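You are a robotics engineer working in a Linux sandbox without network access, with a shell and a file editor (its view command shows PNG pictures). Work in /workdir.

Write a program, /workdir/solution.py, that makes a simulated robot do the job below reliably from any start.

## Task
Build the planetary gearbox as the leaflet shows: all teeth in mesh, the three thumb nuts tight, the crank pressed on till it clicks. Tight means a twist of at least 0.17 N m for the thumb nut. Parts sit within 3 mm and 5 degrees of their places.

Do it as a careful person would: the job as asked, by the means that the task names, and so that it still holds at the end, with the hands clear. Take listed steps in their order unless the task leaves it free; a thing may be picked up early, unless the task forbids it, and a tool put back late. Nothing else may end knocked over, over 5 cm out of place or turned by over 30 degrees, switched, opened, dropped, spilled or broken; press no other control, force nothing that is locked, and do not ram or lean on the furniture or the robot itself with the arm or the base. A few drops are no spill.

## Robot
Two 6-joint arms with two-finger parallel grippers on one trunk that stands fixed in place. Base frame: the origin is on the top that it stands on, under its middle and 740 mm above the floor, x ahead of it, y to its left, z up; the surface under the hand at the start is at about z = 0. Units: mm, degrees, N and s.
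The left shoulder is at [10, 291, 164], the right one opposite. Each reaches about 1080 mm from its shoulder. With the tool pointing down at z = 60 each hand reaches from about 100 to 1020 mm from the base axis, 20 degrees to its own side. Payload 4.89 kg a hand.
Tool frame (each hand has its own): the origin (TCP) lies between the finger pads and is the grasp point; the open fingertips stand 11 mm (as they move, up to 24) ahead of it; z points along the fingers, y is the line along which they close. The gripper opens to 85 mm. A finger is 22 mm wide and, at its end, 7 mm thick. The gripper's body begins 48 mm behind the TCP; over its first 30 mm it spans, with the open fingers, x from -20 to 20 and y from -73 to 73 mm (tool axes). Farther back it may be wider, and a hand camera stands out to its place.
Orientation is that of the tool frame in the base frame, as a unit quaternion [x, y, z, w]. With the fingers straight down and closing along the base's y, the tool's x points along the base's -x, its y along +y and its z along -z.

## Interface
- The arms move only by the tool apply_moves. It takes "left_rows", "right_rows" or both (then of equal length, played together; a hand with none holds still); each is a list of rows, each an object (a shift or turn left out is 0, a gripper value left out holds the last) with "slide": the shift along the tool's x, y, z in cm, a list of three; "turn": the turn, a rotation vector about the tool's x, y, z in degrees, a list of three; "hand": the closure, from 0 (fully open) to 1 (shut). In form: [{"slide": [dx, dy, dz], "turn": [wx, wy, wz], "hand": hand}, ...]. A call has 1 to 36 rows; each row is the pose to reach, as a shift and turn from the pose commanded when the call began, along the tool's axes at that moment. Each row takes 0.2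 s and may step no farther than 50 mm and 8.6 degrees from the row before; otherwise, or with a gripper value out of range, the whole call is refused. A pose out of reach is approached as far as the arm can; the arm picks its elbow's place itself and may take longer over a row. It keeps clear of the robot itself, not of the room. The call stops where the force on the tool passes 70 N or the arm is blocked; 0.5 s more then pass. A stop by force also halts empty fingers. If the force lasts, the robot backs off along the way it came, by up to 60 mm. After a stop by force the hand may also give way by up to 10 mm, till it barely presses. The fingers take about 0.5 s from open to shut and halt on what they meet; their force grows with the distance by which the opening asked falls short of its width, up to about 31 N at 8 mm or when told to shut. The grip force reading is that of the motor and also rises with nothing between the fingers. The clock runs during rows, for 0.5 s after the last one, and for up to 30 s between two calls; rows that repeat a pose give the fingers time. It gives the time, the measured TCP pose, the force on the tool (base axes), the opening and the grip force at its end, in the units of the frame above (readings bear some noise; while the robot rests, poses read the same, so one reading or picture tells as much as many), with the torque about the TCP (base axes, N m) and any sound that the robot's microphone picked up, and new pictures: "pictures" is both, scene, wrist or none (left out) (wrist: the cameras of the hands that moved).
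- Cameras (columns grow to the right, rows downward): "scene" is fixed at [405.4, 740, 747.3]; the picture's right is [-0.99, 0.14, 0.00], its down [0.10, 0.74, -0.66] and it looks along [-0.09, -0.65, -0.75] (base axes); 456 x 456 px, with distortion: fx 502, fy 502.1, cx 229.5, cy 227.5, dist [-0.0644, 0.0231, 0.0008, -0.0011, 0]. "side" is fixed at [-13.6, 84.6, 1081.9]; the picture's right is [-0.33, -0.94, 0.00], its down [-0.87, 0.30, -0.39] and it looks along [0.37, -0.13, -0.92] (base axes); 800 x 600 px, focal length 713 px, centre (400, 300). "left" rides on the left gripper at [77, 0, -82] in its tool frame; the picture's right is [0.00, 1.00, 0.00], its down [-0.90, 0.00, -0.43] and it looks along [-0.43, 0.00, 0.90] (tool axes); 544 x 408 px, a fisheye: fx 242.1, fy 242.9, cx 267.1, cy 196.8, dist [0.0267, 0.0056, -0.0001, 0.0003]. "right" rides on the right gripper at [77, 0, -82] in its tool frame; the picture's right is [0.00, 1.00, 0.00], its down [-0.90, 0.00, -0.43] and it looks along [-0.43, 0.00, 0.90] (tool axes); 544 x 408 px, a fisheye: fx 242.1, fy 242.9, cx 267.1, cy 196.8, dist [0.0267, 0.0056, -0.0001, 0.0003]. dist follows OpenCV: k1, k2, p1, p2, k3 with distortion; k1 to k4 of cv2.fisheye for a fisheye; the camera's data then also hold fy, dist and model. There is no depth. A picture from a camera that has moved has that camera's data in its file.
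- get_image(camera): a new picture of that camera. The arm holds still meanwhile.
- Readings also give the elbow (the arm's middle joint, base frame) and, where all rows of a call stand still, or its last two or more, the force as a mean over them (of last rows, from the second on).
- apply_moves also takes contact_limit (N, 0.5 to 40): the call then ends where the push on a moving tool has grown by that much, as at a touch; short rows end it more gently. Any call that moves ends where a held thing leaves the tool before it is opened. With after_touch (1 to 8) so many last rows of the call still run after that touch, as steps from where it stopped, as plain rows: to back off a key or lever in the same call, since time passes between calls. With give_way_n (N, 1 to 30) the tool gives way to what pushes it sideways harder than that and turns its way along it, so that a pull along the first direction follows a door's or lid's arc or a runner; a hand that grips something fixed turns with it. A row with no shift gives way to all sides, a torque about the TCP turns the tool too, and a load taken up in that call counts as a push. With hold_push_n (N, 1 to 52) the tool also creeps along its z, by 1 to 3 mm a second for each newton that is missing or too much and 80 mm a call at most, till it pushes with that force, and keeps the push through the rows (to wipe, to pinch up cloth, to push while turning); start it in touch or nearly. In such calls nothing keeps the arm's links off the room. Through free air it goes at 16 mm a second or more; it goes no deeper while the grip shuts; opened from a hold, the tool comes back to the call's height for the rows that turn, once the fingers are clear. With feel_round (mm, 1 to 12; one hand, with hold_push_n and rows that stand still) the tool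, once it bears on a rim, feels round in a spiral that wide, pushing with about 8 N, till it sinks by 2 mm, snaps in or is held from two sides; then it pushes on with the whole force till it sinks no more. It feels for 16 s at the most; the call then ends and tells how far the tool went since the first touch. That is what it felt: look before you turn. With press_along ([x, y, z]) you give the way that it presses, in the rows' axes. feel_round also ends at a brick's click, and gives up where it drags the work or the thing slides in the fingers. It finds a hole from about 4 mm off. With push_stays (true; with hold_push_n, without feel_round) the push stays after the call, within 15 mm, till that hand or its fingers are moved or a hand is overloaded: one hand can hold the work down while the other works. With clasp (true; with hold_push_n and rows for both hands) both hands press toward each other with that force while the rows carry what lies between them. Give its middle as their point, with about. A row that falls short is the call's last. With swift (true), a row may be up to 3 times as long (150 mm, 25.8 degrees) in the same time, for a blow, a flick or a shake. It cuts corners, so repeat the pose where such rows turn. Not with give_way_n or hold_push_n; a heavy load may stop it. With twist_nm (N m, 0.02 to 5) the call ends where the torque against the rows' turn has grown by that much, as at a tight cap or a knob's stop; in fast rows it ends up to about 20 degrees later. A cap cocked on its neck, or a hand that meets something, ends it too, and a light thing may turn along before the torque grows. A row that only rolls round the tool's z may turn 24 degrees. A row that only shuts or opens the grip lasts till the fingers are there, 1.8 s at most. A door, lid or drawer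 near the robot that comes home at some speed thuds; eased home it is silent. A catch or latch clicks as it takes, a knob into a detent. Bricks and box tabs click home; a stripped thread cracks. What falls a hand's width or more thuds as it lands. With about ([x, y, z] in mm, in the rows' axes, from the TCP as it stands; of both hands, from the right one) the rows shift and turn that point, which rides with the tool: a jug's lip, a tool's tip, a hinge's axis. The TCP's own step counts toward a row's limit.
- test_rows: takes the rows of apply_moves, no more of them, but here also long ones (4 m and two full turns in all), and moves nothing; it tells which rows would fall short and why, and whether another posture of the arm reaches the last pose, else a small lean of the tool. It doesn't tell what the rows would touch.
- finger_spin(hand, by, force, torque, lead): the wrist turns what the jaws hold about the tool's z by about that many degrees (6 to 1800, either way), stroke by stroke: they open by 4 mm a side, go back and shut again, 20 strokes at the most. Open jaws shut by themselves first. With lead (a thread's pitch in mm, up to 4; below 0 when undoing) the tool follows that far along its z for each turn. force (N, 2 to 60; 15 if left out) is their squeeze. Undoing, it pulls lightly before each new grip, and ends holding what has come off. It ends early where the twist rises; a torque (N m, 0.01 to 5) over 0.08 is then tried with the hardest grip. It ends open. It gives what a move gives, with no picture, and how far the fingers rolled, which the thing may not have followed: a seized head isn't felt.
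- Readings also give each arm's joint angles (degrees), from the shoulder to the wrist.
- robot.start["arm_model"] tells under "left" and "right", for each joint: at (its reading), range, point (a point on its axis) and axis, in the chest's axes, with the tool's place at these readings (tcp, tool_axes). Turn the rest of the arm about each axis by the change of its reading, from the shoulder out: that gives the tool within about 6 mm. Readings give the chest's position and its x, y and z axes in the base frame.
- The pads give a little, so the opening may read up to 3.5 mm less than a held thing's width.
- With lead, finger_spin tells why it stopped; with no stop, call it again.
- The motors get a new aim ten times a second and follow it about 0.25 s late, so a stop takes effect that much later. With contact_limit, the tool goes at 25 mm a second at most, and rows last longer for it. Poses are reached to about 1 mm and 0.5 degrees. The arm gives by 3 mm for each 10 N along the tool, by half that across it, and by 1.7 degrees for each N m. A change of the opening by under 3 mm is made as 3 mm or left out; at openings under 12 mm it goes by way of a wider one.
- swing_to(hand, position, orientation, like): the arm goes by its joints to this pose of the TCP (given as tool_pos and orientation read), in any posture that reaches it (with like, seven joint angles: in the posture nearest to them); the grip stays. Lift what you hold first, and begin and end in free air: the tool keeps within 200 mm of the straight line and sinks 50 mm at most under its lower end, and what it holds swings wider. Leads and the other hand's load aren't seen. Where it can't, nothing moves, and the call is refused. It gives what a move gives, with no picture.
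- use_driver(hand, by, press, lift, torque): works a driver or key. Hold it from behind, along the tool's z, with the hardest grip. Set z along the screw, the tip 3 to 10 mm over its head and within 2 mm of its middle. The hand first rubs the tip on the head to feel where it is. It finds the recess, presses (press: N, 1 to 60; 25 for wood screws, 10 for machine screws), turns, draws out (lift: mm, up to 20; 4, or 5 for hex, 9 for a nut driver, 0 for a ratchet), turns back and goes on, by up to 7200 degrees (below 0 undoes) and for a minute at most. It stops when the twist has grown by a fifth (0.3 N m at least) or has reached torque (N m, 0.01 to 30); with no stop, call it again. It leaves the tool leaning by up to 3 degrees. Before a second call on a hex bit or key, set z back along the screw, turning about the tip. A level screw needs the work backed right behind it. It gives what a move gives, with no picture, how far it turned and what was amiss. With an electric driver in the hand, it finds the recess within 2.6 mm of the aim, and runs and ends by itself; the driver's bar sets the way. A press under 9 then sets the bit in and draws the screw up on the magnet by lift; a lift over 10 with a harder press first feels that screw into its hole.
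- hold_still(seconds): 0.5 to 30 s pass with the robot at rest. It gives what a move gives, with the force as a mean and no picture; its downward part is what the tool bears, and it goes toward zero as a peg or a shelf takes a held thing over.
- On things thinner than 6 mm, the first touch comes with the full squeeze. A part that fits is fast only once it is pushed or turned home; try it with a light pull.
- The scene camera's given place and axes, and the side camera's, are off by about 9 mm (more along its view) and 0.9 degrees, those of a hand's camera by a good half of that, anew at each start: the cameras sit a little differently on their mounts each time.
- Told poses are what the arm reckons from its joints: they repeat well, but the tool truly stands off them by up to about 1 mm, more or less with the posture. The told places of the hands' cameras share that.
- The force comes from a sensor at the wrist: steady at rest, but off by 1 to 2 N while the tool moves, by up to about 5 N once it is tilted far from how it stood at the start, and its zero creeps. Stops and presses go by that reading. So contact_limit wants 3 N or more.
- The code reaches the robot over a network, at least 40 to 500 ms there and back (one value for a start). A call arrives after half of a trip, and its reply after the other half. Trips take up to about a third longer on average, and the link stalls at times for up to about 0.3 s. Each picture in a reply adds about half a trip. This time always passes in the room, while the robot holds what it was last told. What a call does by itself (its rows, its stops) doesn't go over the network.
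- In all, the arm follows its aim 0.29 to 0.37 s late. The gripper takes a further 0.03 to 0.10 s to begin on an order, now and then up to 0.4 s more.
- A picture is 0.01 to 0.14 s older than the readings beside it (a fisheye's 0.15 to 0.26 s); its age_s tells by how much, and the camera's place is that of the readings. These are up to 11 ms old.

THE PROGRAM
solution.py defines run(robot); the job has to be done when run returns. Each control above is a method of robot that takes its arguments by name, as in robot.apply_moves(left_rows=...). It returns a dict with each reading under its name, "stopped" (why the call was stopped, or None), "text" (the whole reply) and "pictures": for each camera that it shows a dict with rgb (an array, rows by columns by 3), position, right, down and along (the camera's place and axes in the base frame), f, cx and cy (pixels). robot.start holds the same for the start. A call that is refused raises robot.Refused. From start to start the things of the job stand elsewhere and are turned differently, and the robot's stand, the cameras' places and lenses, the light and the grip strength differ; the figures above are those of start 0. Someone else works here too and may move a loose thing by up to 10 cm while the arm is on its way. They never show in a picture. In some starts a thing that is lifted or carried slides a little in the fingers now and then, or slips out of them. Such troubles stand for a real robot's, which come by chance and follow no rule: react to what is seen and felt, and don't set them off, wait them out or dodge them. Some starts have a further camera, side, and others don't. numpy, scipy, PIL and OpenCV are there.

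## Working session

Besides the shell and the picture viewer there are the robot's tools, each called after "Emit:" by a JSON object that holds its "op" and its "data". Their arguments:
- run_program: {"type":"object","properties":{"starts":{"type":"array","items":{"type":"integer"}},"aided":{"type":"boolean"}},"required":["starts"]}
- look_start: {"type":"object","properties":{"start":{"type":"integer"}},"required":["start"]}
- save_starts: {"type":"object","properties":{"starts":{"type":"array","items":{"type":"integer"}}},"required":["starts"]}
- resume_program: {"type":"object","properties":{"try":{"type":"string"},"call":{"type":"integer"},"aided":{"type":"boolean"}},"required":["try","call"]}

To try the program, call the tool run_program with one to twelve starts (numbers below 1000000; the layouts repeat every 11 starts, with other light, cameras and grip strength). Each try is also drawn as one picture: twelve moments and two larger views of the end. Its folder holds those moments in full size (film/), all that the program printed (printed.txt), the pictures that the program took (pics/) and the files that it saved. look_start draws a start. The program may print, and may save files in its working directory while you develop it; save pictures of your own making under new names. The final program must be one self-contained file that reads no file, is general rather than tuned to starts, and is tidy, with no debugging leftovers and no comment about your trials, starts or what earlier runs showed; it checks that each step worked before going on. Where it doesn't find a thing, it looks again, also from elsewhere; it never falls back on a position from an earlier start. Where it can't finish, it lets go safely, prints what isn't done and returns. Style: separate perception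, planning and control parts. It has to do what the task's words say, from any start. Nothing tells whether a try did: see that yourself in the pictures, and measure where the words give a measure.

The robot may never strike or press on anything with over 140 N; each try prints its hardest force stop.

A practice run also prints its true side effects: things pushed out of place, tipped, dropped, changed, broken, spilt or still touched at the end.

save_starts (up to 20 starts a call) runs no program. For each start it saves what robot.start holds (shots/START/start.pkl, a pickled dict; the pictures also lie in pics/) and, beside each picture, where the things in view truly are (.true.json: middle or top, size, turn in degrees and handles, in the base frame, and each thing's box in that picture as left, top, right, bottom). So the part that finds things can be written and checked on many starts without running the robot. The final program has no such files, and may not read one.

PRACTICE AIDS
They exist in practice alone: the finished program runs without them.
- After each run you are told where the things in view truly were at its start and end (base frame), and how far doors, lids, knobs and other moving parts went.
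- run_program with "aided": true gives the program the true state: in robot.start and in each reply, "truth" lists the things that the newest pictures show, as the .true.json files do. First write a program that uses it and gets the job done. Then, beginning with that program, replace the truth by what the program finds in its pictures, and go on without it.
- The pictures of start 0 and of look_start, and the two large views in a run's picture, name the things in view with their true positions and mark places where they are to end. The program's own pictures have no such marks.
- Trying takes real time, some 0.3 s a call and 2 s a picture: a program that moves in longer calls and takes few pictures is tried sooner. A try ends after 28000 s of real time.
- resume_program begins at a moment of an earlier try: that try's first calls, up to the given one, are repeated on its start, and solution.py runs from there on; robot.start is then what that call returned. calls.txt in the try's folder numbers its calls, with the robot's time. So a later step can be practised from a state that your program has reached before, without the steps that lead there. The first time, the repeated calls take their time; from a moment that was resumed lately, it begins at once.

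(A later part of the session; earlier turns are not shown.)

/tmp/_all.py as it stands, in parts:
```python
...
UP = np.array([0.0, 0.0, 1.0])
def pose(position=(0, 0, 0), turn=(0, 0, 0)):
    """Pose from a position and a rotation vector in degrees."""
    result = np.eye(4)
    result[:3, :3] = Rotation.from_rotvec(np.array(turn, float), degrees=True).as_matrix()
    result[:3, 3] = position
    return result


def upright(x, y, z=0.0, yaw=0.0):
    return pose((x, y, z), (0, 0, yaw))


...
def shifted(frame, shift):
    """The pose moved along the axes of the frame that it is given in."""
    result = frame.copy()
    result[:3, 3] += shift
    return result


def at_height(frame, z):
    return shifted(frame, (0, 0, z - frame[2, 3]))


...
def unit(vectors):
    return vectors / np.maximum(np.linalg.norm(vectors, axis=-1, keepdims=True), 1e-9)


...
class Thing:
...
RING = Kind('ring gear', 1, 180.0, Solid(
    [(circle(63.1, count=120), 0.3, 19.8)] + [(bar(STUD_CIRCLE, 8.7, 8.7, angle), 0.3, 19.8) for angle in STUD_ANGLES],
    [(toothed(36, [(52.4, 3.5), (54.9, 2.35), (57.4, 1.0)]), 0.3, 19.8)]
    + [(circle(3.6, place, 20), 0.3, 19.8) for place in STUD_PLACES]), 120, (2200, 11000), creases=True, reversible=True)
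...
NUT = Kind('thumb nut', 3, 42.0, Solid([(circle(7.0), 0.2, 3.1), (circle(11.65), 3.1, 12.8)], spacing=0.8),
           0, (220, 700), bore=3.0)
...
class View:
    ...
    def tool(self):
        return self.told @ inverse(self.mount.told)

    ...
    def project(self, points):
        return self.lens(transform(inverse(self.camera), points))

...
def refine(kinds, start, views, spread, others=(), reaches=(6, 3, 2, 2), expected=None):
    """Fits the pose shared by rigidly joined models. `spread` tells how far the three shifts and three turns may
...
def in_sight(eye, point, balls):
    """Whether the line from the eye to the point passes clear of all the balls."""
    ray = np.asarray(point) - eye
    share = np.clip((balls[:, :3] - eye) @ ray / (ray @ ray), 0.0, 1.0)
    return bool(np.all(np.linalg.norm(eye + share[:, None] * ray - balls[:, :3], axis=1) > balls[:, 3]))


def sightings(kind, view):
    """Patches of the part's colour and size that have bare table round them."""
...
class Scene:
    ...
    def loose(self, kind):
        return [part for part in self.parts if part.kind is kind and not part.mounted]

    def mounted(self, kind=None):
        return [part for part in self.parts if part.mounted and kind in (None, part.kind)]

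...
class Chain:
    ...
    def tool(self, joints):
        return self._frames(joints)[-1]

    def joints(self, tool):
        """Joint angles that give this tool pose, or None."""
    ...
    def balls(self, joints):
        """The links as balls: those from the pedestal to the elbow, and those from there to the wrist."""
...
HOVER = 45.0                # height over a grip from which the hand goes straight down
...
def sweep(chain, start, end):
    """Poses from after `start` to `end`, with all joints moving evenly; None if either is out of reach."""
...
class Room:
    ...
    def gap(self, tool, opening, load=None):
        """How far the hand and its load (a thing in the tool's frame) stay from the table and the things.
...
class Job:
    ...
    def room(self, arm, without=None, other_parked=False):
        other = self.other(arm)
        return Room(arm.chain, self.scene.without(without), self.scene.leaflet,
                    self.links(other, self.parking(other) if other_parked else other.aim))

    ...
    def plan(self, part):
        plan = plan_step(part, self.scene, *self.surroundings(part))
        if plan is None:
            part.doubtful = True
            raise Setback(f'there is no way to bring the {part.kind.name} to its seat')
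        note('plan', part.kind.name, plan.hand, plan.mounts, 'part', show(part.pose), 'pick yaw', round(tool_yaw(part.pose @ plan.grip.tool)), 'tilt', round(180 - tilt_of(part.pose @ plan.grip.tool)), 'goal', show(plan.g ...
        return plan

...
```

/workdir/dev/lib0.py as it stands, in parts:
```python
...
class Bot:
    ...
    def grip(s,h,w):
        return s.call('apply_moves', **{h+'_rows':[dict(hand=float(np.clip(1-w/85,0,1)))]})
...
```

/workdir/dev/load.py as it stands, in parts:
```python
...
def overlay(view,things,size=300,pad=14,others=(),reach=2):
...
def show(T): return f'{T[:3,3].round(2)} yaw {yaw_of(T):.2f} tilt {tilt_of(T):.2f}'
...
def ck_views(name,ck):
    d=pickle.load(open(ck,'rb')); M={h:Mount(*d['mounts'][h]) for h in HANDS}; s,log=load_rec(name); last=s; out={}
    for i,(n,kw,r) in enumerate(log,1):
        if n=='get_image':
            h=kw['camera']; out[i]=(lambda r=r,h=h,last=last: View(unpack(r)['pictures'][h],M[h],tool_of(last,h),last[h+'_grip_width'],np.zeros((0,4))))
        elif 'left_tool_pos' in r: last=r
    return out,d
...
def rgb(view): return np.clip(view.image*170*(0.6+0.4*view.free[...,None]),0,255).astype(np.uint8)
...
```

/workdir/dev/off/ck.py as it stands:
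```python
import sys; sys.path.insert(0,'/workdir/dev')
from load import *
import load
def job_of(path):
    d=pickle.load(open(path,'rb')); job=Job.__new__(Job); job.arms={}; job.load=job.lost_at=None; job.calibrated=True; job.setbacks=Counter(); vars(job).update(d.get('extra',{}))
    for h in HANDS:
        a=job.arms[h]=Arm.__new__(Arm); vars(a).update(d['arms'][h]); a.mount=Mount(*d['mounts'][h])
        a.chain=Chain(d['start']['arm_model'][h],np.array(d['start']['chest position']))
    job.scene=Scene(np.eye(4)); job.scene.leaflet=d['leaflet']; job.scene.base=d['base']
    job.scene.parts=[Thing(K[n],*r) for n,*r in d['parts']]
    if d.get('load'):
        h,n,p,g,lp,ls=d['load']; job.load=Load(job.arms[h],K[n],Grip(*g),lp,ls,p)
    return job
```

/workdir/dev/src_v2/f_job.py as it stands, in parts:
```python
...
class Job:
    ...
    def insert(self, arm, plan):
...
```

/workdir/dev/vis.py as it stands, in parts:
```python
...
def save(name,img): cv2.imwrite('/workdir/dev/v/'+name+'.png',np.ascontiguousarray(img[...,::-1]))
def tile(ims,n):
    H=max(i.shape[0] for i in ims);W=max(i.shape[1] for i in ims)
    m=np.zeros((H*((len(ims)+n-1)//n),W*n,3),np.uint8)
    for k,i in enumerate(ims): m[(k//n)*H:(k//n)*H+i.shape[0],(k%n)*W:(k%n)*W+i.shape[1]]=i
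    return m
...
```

```bash
cd /workdir && sed -n 30,60p dev/load.py; cat dev/vis.py | head -30; cat > /tmp/t.py <<'EOF'
import sys; sys.path.insert(0,'/workdir/dev/off')
from ck import *
V=ck_views('022_start111','/workdir/runs/022_start111/ck379.pkl')
job=job_of('/workdir/runs/022_start111/ck362.pkl'); sc=job.scene
print([k for k in V if 360<k<400])
v=V[379] if not isinstance(V[379],tuple) else V[379][1]
ring=sc.mounted(RING)[0]; others=[p for p in sc.mounted() if p is not ring]
ring.pose=upright(298.31,92.03,10,39.23)
ims=[]
for reaches in ((10,),(10,5),(10,5,3,2),(4,3,2),(6,3,2)):
    f=refine([RING],ring.pose,[v],(10,10,.5,.01,.01,5),others,reaches); print(reaches,show(f.pose),f.support,f.count)
    if reaches in((10,5,3,2),(4,3,2)): ims.append(overlay(v,[Thing(RING,f.pose)],600,others=others))
vis.save('a',vis.tile(ims,2))
EOF
python /tmp/t.py
```

```text
    for i,(n,kw,r) in enumerate(log,1):
        if n=='get_image':
            h=kw['camera']; out[i]=(lambda r=r,h=h,last=last: View(unpack(r)['pictures'][h],M[h],tool_of(last,h),last[h+'_grip_width'],np.zeros((0,4))))
        elif 'left_tool_pos' in r: last=r
    return out,d
def rec_views(name):
    """{call number: (hand, View)}"""
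    s,log=load_rec(name); M={}; last=s; out={}
    for i,(n,kw,r) in enumerate(log,1):
        if n=='get_image':
            h=kw['camera']; p=unpack(r)['pictures'][h]
            if h not in M:
                T=pose(s[h+'_tool_pos']); T[:3,:3]=Rotation.from_quat(s[h+'_orientation']).as_matrix(); M[h]=Mount(inverse(T)@camera_pose(p))
            else: out[i]=(h,View(p,M[h],tool_of(last,h),last[h+'_grip_width'],np.zeros((0,4))))
        elif 'left_tool_pos' in r: last=r
    return out,M
def note(*a): print('   #',*a)
def rgb(view): return np.clip(view.image*170*(0.6+0.4*view.free[...,None]),0,255).astype(np.uint8)
K={k.name:k for k in LOOSE_KINDS}
def zoom(v,p,w,n=400,gain=150):
    c=v.project(np.array(p,float)); h=w*v.pixels_per_mm(np.array(p,float))/2
    M=np.array([[2*h/n,0,c[0]-h],[0,2*h/n,c[1]-h]])
    return cv2.warpAffine(np.clip(v.image*gain,0,255).astype(np.uint8),M,(n,n),flags=cv2.INTER_CUBIC|cv2.WARP_INVERSE_MAP)
import numpy as np, cv2, pickle
def rect(pic, f=500, size=(900,700), R=None):
    """pinhole view of a fisheye picture"""
    K=np.array([[pic['f'],0,pic['cx']],[0,pic['fy'],pic['cy']],[0,0,1]])
    P=np.array([[f,0,size[0]/2],[0,f,size[1]/2],[0,0,1]])
    m1,m2=cv2.fisheye.initUndistortRectifyMap(K,np.array(pic['dist'],float),np.eye(3) if R is None else R,P,size,cv2.CV_32FC1)
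    return cv2.remap(pic['rgb'],m1,m2,cv2.INTER_CUBIC)
def save(name,img): cv2.imwrite('/workdir/dev/v/'+name+'.png',np.ascontiguousarray(img[...,::-1]))
def tile(ims,n):
    H=max(i.shape[0] for i in ims);W=max(i.shape[1] for i in ims)
    m=np.zeros((H*((len(ims)+n-1)//n),W*n,3),np.uint8)
    for k,i in enumerate(ims): m[(k//n)*H:(k//n)*H+i.shape[0],(k%n)*W:(k%n)*W+i.shape[1]]=i
    return m
def project(pic,P):
    P=np.asarray(P,float); d=P-pic['position']
    x=d@pic['right'];y=d@pic['down'];z=d@pic['along']
    r=np.hypot(x,y)+1e-9; th=np.arctan2(r,z); k=pic['dist']; t2=th*th
    td=th*(1+t2*(k[0]+t2*(k[1]+t2*(k[2]+t2*k[3]))))
    return np.stack([pic['cx']+pic['f']*td*x/r,pic['cy']+pic['fy']*td*y/r],-1)
def plane(pic,o,u,v,w,h,s):
    a,b=np.meshgrid((np.arange(int(w*s))+.5)/s-w/2,(np.arange(int(h*s))+.5)/s-h/2)
    uv=project(pic,np.array(o)+a[...,None]*np.array(u)+b[...,None]*np.array(v)).astype(np.float32)
    return cv2.remap(pic['rgb'],uv[...,0],uv[...,1],cv2.INTER_CUBIC)
def aim(pic,P,w,n=300):
    """pinhole zoom toward point P covering w mm"""
    P=np.array(P,float); z=P-pic['position']; z/=np.linalg.norm(z)
    x=np.cross(z,[0,0,1.]) if abs(z[2])<0.995 else -np.array(pic['right']); x/=np.linalg.norm(x); y=np.cross(z,x)
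    return plane(pic,P,x,y,w,w,n/w)Traceback (most recent call last):
  File "/tmp/t.py", line 5, in <module>
    print([k for k in V if 360<k<400])
                           ^^^^^^^^^
TypeError: '<' not supported between instances of 'int' and 'dict'
```

```bash
cd /workdir && sed -i 's/^V=ck_views/V,_=ck_views/; s/^v=V\[379\].*/v=V[379]()/' /tmp/t.py && python /tmp/t.py
```

```text
[362, 365, 372, 379, 382, 385, 388, 391, 394, 397]
(10,) [297.78 100.67   9.57] yaw 39.83 tilt 0.00 0.38823529411764707 231
(10, 5) [297.7  101.6   11.27] yaw 40.62 tilt 0.00 0.5075301204819277 337
(10, 5, 3, 2) [297.68 101.42   9.98] yaw 40.84 tilt 0.00 0.6509090909090909 716
(4, 3, 2) [297.54  92.87   9.76] yaw 40.85 tilt 0.00 0.08654750705550329 92
(6, 3, 2) [297.68 101.43   9.99] yaw 30.85 tilt 0.00 0.6385435168738899 719
```

View /workdir/dev/v/a.png

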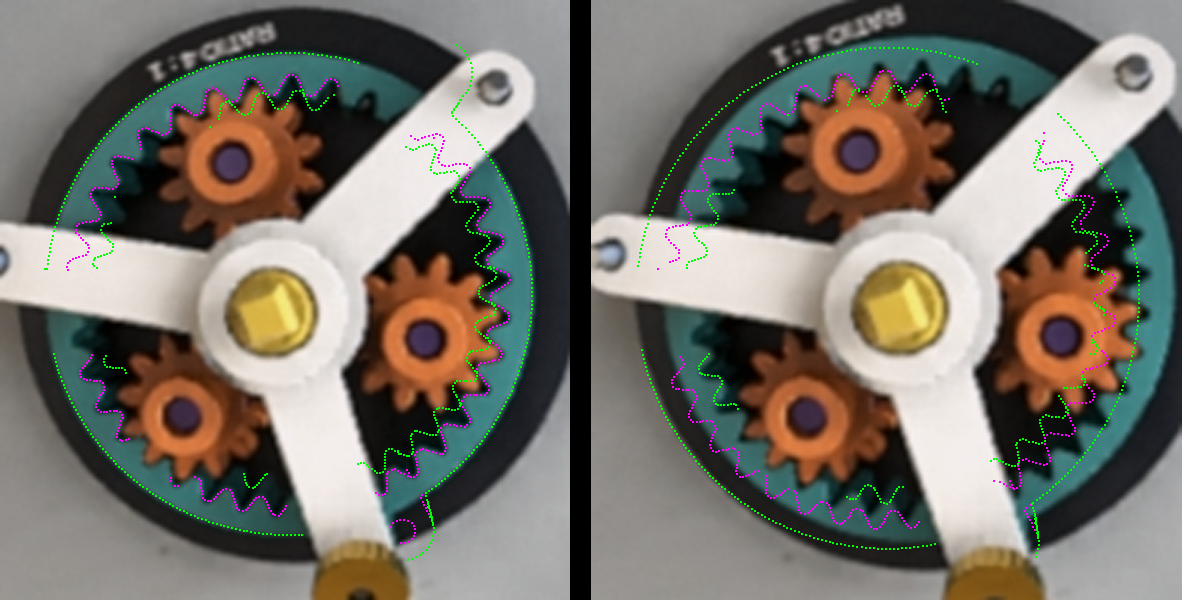

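```bash
cd /workdir && cat > /tmp/t.py <<'EOF'
import sys; sys.path.insert(0,'/workdir/dev/off')
from ck import *
job=job_of('/workdir/runs/022_start119/ck475.pkl'); sc=job.scene
part=sc.loose(NUT)[0]; p=job.plan(part); arm=job.arms[p.hand]; room=job.room(arm); ch=arm.chain
goal=shifted(part.pose@p.grip.tool,HOVER*UP)
print(ch.joints(arm.aim),ch.joints(goal),ch.limits.T, p.grip.opening, arm.opening)
for z in (0,60,90,112,140,180,250,330):
    a,b=(at_height(s,max(s[2,3],z)) for s in (arm.aim,goal))
    sw=sweep(ch,a,b)
    print(z,room.gap(a,36),room.gap(b,36),None if sw is None else np.array([room.gap(t,36) for t in sw]).round(0))
EOF
python /tmp/t.py; grep -c "" runs/022_start119/trace.txt; grep "plan thumb" runs/022_start119/trace.txt | tail -12 | cut -c1-150
```

```text
   # plan thumb nut right False part [ 176.4  -406.32    0.  ] yaw 0.76 tilt 0.00 pick yaw -164 tilt 35 goal [ 340.   -420.02    0.  ] yaw 45.76 tilt 0.00 tilt 35
[-14.59 -46.49 155.4  108.93  90.03 -59.76] [-19.06 -25.17 150.71  95.65 109.12 150.33] [[-168.5  -93.5    3.5  -64.5   25.  -173.5]
 [ 168.5  110.5  162.5  271.5  155.   173.5]] 35.5 34.8
0 15.0 15.0 [ 15. -inf -inf -inf -inf -inf -inf -inf -inf -inf -inf -inf -inf -inf -inf -inf  15. -inf -inf  15.  15.  15.  15. -inf -inf -inf -inf -inf -inf  15.  15.]
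60 15.0 15.0 [ 15. -inf -inf -inf -inf -inf -inf -inf -inf -inf -inf -inf -inf -inf -inf -inf  15. -inf -inf  15.  15.  15.  15. -inf -inf -inf -inf -inf -inf  15.  15.]
90 15.0 15.0 [ 15. -inf -inf -inf -inf -inf -inf -inf -inf -inf -inf -inf -inf -inf -inf -inf  15. -inf -inf -inf -inf -inf -inf -inf -inf -inf -inf -inf -inf -inf  15.]
112 15.0 -inf [ 15.  15. -inf -inf -inf -inf -inf -inf -inf -inf -inf -inf -inf -inf -inf -inf -inf -inf -inf -inf -inf -inf -inf -inf -inf -inf -inf -inf -inf -inf -inf]
140 15.0 -inf [ 15.  15.  15.  15.  15. -inf -inf -inf -inf -inf -inf  15.  15.  15.  15.  15. -inf -inf -inf -inf -inf -inf -inf -inf -inf -inf -inf -inf -inf -inf -inf]
180 15.0 -inf [ 15.  15.  15.  15.  15.  15.  15.  15.  15.  15.  15.  15.  15.  15.  15.  15.  15.  15.  15.  15.  15.  15.  15.  15.  15.  15. -inf -inf -inf -inf -inf]
250 15.0 15.0 [15. 15. 15. 15. 15. 15. 15. 15. 15. 15. 15. 15. 15. 15. 15. 15. 15. 15. 15. 15. 15. 15. 15. 15. 15. 15. 15. 15. 15. 15. 15.]
330 15.0 15.0 [15. 15. 15. 15. 15. 15. 15. 15. 15. 15. 15. 15. 15. 15. 15. 15. 15. 15. 15. 15. 15. 15. 15. 15. 15. 15. 15. 15. 15. 15. 15.]
828
   # plan thumb nut right False part [ 176.34 -406.39    0.  ] yaw -1.32 tilt 0.00 pick yaw -166 tilt 35 goal [ 340.   -420.02    0.  ] yaw 43.68 tilt
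   # plan thumb nut right False part [ 176.34 -406.48    0.  ] yaw -2.09 tilt 0.00 pick yaw -167 tilt 35 goal [ 340.   -420.02    0.  ] yaw 42.91 tilt
   # plan thumb nut right False part [ 176.34 -406.48    0.  ] yaw -2.09 tilt 0.00 pick yaw -167 tilt 35 goal [ 340.   -420.02    0.  ] yaw 42.91 tilt
   # plan thumb nut right False part [ 176.4  -406.23    0.  ] yaw -12.80 tilt 0.00 pick yaw -163 tilt 35 goal [ 339.99 -420.02    0.  ] yaw 32.20 til
   # plan thumb nut right False part [ 176.4  -406.23    0.  ] yaw -12.80 tilt 0.00 pick yaw -163 tilt 35 goal [ 339.99 -420.02    0.  ] yaw 32.20 til
   # plan thumb nut right False part [ 176.37 -406.54    0.  ] yaw -0.32 tilt 0.00 pick yaw -165 tilt 35 goal [ 340.   -420.02    0.  ] yaw 44.68 tilt
   # plan thumb nut right False part [ 176.37 -406.54    0.  ] yaw -0.32 tilt 0.00 pick yaw -165 tilt 35 goal [ 340.   -420.02    0.  ] yaw 44.68 tilt
   # plan thumb nut right False part [ 176.28 -406.36    0.  ] yaw -0.87 tilt 0.00 pick yaw -166 tilt 35 goal [ 340.   -420.02    0.  ] yaw 44.13 tilt
   # plan thumb nut right False part [ 176.28 -406.36    0.  ] yaw -0.87 tilt 0.00 pick yaw -166 tilt 35 goal [ 340.   -420.02    0.  ] yaw 44.13 tilt
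   # plan thumb nut right False part [ 176.31 -406.45    0.  ] yaw -6.78 tilt 0.00 pick yaw -172 tilt 35 goal [ 340.   -420.02    0.  ] yaw 38.22 tilt
   # plan thumb nut right False part [ 176.31 -406.45    0.  ] yaw -6.78 tilt 0.00 pick yaw -172 tilt 35 goal [ 340.   -420.02    0.  ] yaw 38.22 tilt
   # plan thumb nut right False part [ 176.52 -406.11    0.  ] yaw 0.73 tilt 0.00 pick yaw -164 tilt 35 goal [ 340.   -420.02    0.  ] yaw 45.73 tilt 
```

```bash
cd /workdir && for s in 110 112 113 114 115 116 118 119 120; do echo "== $s"; grep -B7 -E "SETBACK" runs/022_start$s/trace.txt | grep "#" | grep -v -E "ring gear \[|base \[|  planet carrier \[|plan " | head -12 | cut -c1-150; grep -E "examined|spot|# new|# gone" runs/022_start$s/trace.txt | tail -n +15 | grep -v -E "examined.*tilt 0.00', (0.[7-9]|1.0)" | cut -c1-150 | head -12; done 2>&1 | head -120
```

```text
== 110
   # gripped 10.0 10.0 seen [ 0.16 -0.35 -0.24] [-0.02  0.43 -0.26] 0.84 196 apart 0.33
   # SETBACK a part slipped out of the left hand checkpoint 103 
   # gripped 31.6 31.0 seen [-0.31 -0.33 -0.72] [ 0.09 -0.9  -0.24] 0.7 454 apart 0.74
   # in hand [ 0.18 -0.08  3.41] [ 1.35  0.5  -1.11] 0.62 416 apart 2.14
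   # SETBACK the bearing bridge has slid in the fingers checkpoint 362 
   # new planet carrier [282.29 337.04   0.  ] yaw 41.33 tilt 0.00 0.99 1
   # new bearing bridge [ 391.71 -321.76   -0.  ] yaw 95.42 tilt 0.00 0.7 0
== 112
   # both fit [239.34 346.38  -1.08] yaw 6.96 tilt 0.00 0.84 371 close 0.87 174
   # gripped 0.0 20.0 seen [0. 0. 0.] [0. 0. 0.] 0.0 0 apart 0.0
   # SETBACK the planet gear does not sit in the fingers as it should checkpoint 167 
   # examined planet gear [239.23 346.29   8.35] None
   # new planet gear [311.61 374.92   0.  ] yaw 14.63 tilt 0.00 0.88 1
   # new bearing bridge [ 323.44 -237.87   -0.  ] yaw 89.27 tilt 0.00 0.85 0
   # examined crank [ 460.   -340.      9.96] ('[ 454.62 -320.09   -0.  ] yaw -74.00 tilt 0.00', np.float64(0.89), 692)
== 113
   # both fit [405.8  148.73  -0.1 ] yaw 1.56 tilt 0.00 0.88 392 close 0.88 183
   # gripped 0.0 20.0 seen [0. 0. 0.] [0. 0. 0.] 0.0 0 apart 0.0
   # SETBACK the planet gear does not sit in the fingers as it should checkpoint 168 
   # examined planet gear [405.68 148.65   8.35] None
   # new planet gear [354.03 126.67   0.  ] yaw 27.40 tilt 0.00 0.81 1
   # new bearing bridge [ 378.16 -305.77   -0.  ] yaw 116.02 tilt 0.00 0.8 0
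   # new crank [ 271.4  -435.32   12.1 ] yaw 149.43 tilt 90.00 1.0 0
== 114
   # candidates [(1, [191.0, 135.0, 10.0], 0, -11204, 0.0)]
   # SETBACK a ring gear is nowhere to be seen checkpoint 163 
   # examined ring gear [105. 140.  10.] None
   # spot [ 85. 240.  10.] 0.27
   # examined ring gear [ 85. 240.  10.] None
   # spot [155.  65.  82.] 0.23
   # examined ring gear [155.  65.  82.] None
   # spot [ 65. 130.  10.] 0.41
   # examined ring gear [ 65. 130.  10.] None
   # spot [130. 205.  10.] 0.37
   # examined ring gear [130. 205.  10.] None
   # spot [165. 110.  10.] 0.25
   # examined ring gear [165. 110.  10.] None
   # spot [125. 170.  10.] 0.32
== 115
   # stopped at 16.9 [ 0.79 -0.84]
   # seated planet gear [ 0.89  0.96 -2.75] -0.5 0.17 27
   # SETBACK the planet gear is not where it was checkpoint 138 
   # new sun gear [-58.87 207.6   -0.  ] yaw 60.00 tilt 0.00 0.0 0
   # new crank [ 116.57 -198.54   12.1 ] yaw 29.02 tilt 90.00 0.81 0
   # spot [415. -55.  28.] 0.82
   # examined planet gear [415. -55.  28.] ('[416.04 -53.86  18.11] yaw -46.39 tilt 0.56', 0.69, 395)
   # new bearing bridge [ 386.67 -320.72   -0.  ] yaw 40.54 tilt 0.00 0.84 0
   # examined crank [ 160.   -200.     10.03] ('[ 144.51 -215.4    12.1 ] yaw 72.87 tilt 90.00', 0.92, 596)
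== 116
   # gripped 20.1 20.0 seen [-0.18  0.09  0.27] [ 0.16 -0.14  0.06] 0.99 216 apart 0.12
   # in hand [-0.35 -0.09  2.63] [ 0.24 -4.32 -0.08] 0.86 186 apart 1.17
   # SETBACK the planet carrier has slid in the fingers checkpoint 102 
   # new bearing bridge [ 364.35 -361.35   -0.  ] yaw 47.78 tilt 0.00 0.84 0
   # examined crank [ 260.   -300.     10.03] ('[ 280.73 -305.03   12.1 ] yaw -166.13 tilt 90.00', 0.94, 576)
== 118
   # top fit [448.69 478.37   0.  ] yaw 9.11 tilt 0.00 0.85 208
   # both fit [448.69 478.37  -0.16] yaw 9.11 tilt 0.00 0.45 208 close 0.0 0
   # SETBACK the planet gear is not where it was checkpoint 185 
   # gripped 22.8 23.5 seen [-0.78 -0.01  0.29] [0.03 0.11 0.02] 1.0 54 apart 0.46
   # in hand [ 0.55 -0.06  1.33] [-0.07  0.99  0.01] 0.89 49 apart 1.14
   # SETBACK the thumb nut has slid in the fingers checkpoint 466 
   # new planet gear [372.01 444.71   0.  ] yaw 9.36 tilt 0.00 0.76 1
== 119
   # in hand [ 1.16 -0.1  -0.98] [0.02 1.16 0.  ] 0.45 10 apart 0.26
   #     sun gear [279.22 -46.18  17.99] yaw 57.99 tilt 0.00 0.74 113 moved [ 0.07 -0.05 -0.01]
   # in hand [4.17 0.33 0.02] [-0.    1.16  0.  ] 0.57 13 apart 3.33
   # SETBACK the spacer has slid in the fingers checkpoint 329 
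   # top fit [ 176.45 -406.26    0.  ] yaw 0.12 tilt 0.00 0.88 97
   # top fit [ 176.4  -406.32    0.  ] yaw 0.76 tilt 0.00 0.93 104
   # SETBACK the right arm has no clear path checkpoint 475 
   # ===== (12, 2) thumb nut checkpoint 476
   # top fit [ 176.28 -406.34    0.  ] yaw -2.62 tilt 0.00 1.0 111
   # SETBACK the right arm has no clear path checkpoint 479 
   # ===== (12, 2) thumb nut checkpoint 480
   # top fit [ 176.34 -406.39    0.  ] yaw -1.32 tilt 0.00 0.97 107
   # new sun gear [-81.3   97.18  -0.  ] yaw 20.00 tilt 0.00 0.0 0
   # examined spacer [ 320.  -440.     7.4] ('[ 319.26 -440.3     0.  ] yaw 20.56 tilt 0.00', np.float64(0.98), 225)
   # new bearing bridge [ 435.63 -391.63   -0.  ] yaw 58.24 tilt 0.00 0.74 0
   # new bearing bridge [ 434.56 -391.67   -0.  ] yaw 58.29 tilt 0.00 0.85 0
== 120
   # gripped 20.1 20.0 seen [-0.18  0.01  0.2 ] [-0.07  0.03 -0.02] 0.63 138 apart 0.1
   # SETBACK a part slipped out of the left hand checkpoint 102 
   # seated planet gear [-0.69 -0.86 -1.94] 3.3 0.59 103
   # ===== (5, 0) sun gear checkpoint 214
   # top fit [302.19 325.99  -0.  ] yaw 55.00 tilt 0.00 0.0 0
   # SETBACK the sun gear is not where it was checkpoint 217 
   # both fit [ 299.99 -278.13   -0.57] yaw -4.83 tilt 0.00 0.85 394 close 0.86 205
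   # gripped 23.9 24.0 seen [ 2.2   0.02 -4.88] [ 0.16 -4.25 -1.41] 0.73 48 apart 2.41
   # SETBACK the crank does not sit in the fingers as it should checkpoint 633 
   # new planet carrier [570.35 423.6    0.  ] yaw 76.86 tilt 0.00 0.96 1
   # new sun gear [268.55 336.91   0.  ] yaw 65.19 tilt 0.00 0.77 1
   # new bearing bridge [ 403.92 -246.65   -0.  ] yaw 20.62 tilt 0.00 0.85 0
   # examined crank [ 160.   -280.     10.03] ('[ 181.88 -274.35   12.1 ] yaw -139.27 tilt 90.00', 0.93, 632)
```

```bash
cd /workdir && grep -E "=====|# new|examined|spot" runs/022_start114/trace.txt | cut -c1-120 | sed -n '1,2p;14,18p;32,44p'; cat > /tmp/t.py <<'EOF'
import sys; sys.path.insert(0,'/workdir/dev/off')
from ck import *
import glob
cks=sorted(glob.glob('/workdir/runs/022_start114/ck*.pkl'),key=lambda f:int(f.split('ck')[-1][:-4])); print(cks[:2])
V,_=ck_views('022_start114',cks[0]); job=job_of(cks[0]); sc=job.scene
ks=sorted(V)[:10]; ims=[]
for k in ks[:5]:
    v=V[k](); arm=job.arms['left']; j=arm.chain.joints(v.tool); v.screens=arm.chain.balls(j)[0]
    P=np.array([94,180,10.]); print(k,v.tool[:3,3].round(),v.project(P).round(),unit(v.eye-P)[2].round(2),in_sight(v.eye,P,v.screens),[(s.place.round(),round(s.weight,2)) for s in sightings(RING,v)])
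    ims.append(rgb(v))
vis.save('a',vis.tile(ims[1:5],2))
EOF
python /tmp/t.py
```

```text
   # ===== (0, 0) ring gear 
   # new bearing bridge [ 326.53 -355.68   -0.  ] yaw 28.06 tilt 0.00 0.89 1
   # new spacer [ 421.44 -189.13    0.  ] yaw 6.78 tilt 0.00 1.0 1
   # ===== (0, 0) ring gear checkpoint 65
   # spot [105. 140.  10.] 0.35
   # examined ring gear [105. 140.  10.] None
   # spot [ 85. 240.  10.] 0.27
   # ===== (1, 0) planet carrier checkpoint 226
   # ===== (1, 0) planet carrier checkpoint 245
   # examined planet carrier [340.   440.     6.78] ('[339.8  440.02   0.  ] yaw 16.62 tilt 0.00', 0.95, 742)
   # ===== (1, 0) planet carrier checkpoint 254
   # ===== (2, 0) planet gear checkpoint 275
   # ===== (3, 0) planet gear checkpoint 298
   # ===== (4, 0) planet gear checkpoint 321
   # ===== (5, 0) sun gear checkpoint 342
   # ===== (5, 0) sun gear checkpoint 358
   # examined sun gear [280.   340.    14.43] ('[280.22 340.33  -0.  ] yaw 87.04 tilt 0.00', 0.86, 605)
   # ===== (5, 0) sun gear checkpoint 367
   # ===== (6, 0) spacer checkpoint 388
   # ===== (7, 0) spacer checkpoint 409
['/workdir/runs/022_start114/ck65.pkl', '/workdir/runs/022_start114/ck163.pkl']
1 [532. 177. 344.] [ 268. -101.] 0.75 True []Traceback (most recent call last):
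  File "/tmp/t.py", line 8, in <module>
    v=V[k](); arm=job.arms['left']; j=arm.chain.joints(v.tool); v.screens=arm.chain.balls(j)[0]
                                                                          ~~~~~~~~~~~~~~~^^^
  File "/tmp/_all.py", line 1186, in balls
    turret, upper, fore, first, second, _ = self._frames(joints)
                                            ~~~~~~~~~~~~^^^^^^^^
  File "/tmp/_all.py", line 1151, in _frames
    steps = [pose(transform(self.mirror, self.foot), (0, 0, joints[0])),
                                                            ~~~~~~^^^
TypeError: 'NoneType' object is not subscriptable
```

View /workdir/dev/v/a.png

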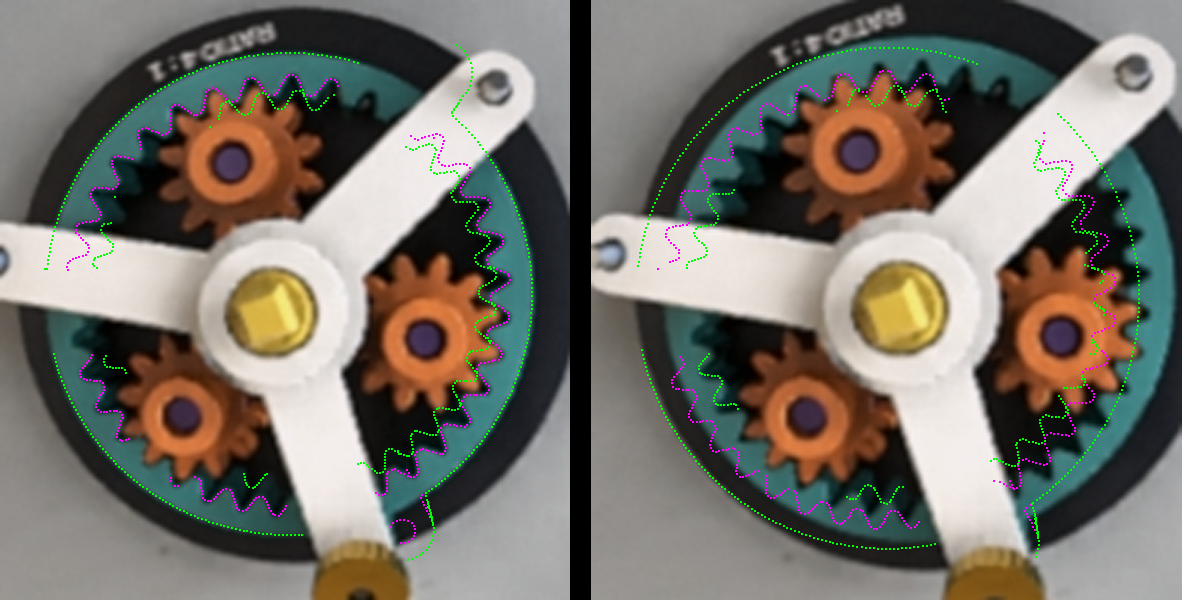

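```bash
cd /workdir && sed -i 's/ks=sorted(V)\[:10\]/ks=sorted(V)[2:12]/; s/ims.append(rgb(v))/ims.append(rgb(v)[100:])/' /tmp/t.py && python /tmp/t.py
```

```text
['/workdir/runs/022_start114/ck65.pkl', '/workdir/runs/022_start114/ck163.pkl']
7 [520. 330. 330.] [178. -92.] 0.72 True []
9 [540.  90. 331.] [ 319. -106.] 0.72 True []
11 [280.  90. 330.] [324.  21.] 0.94 True []
13 [300. 329. 330.] [173.  14.] 0.89 True []
15 [360. 540. 330.] [74. 11.] 0.69 False []
```

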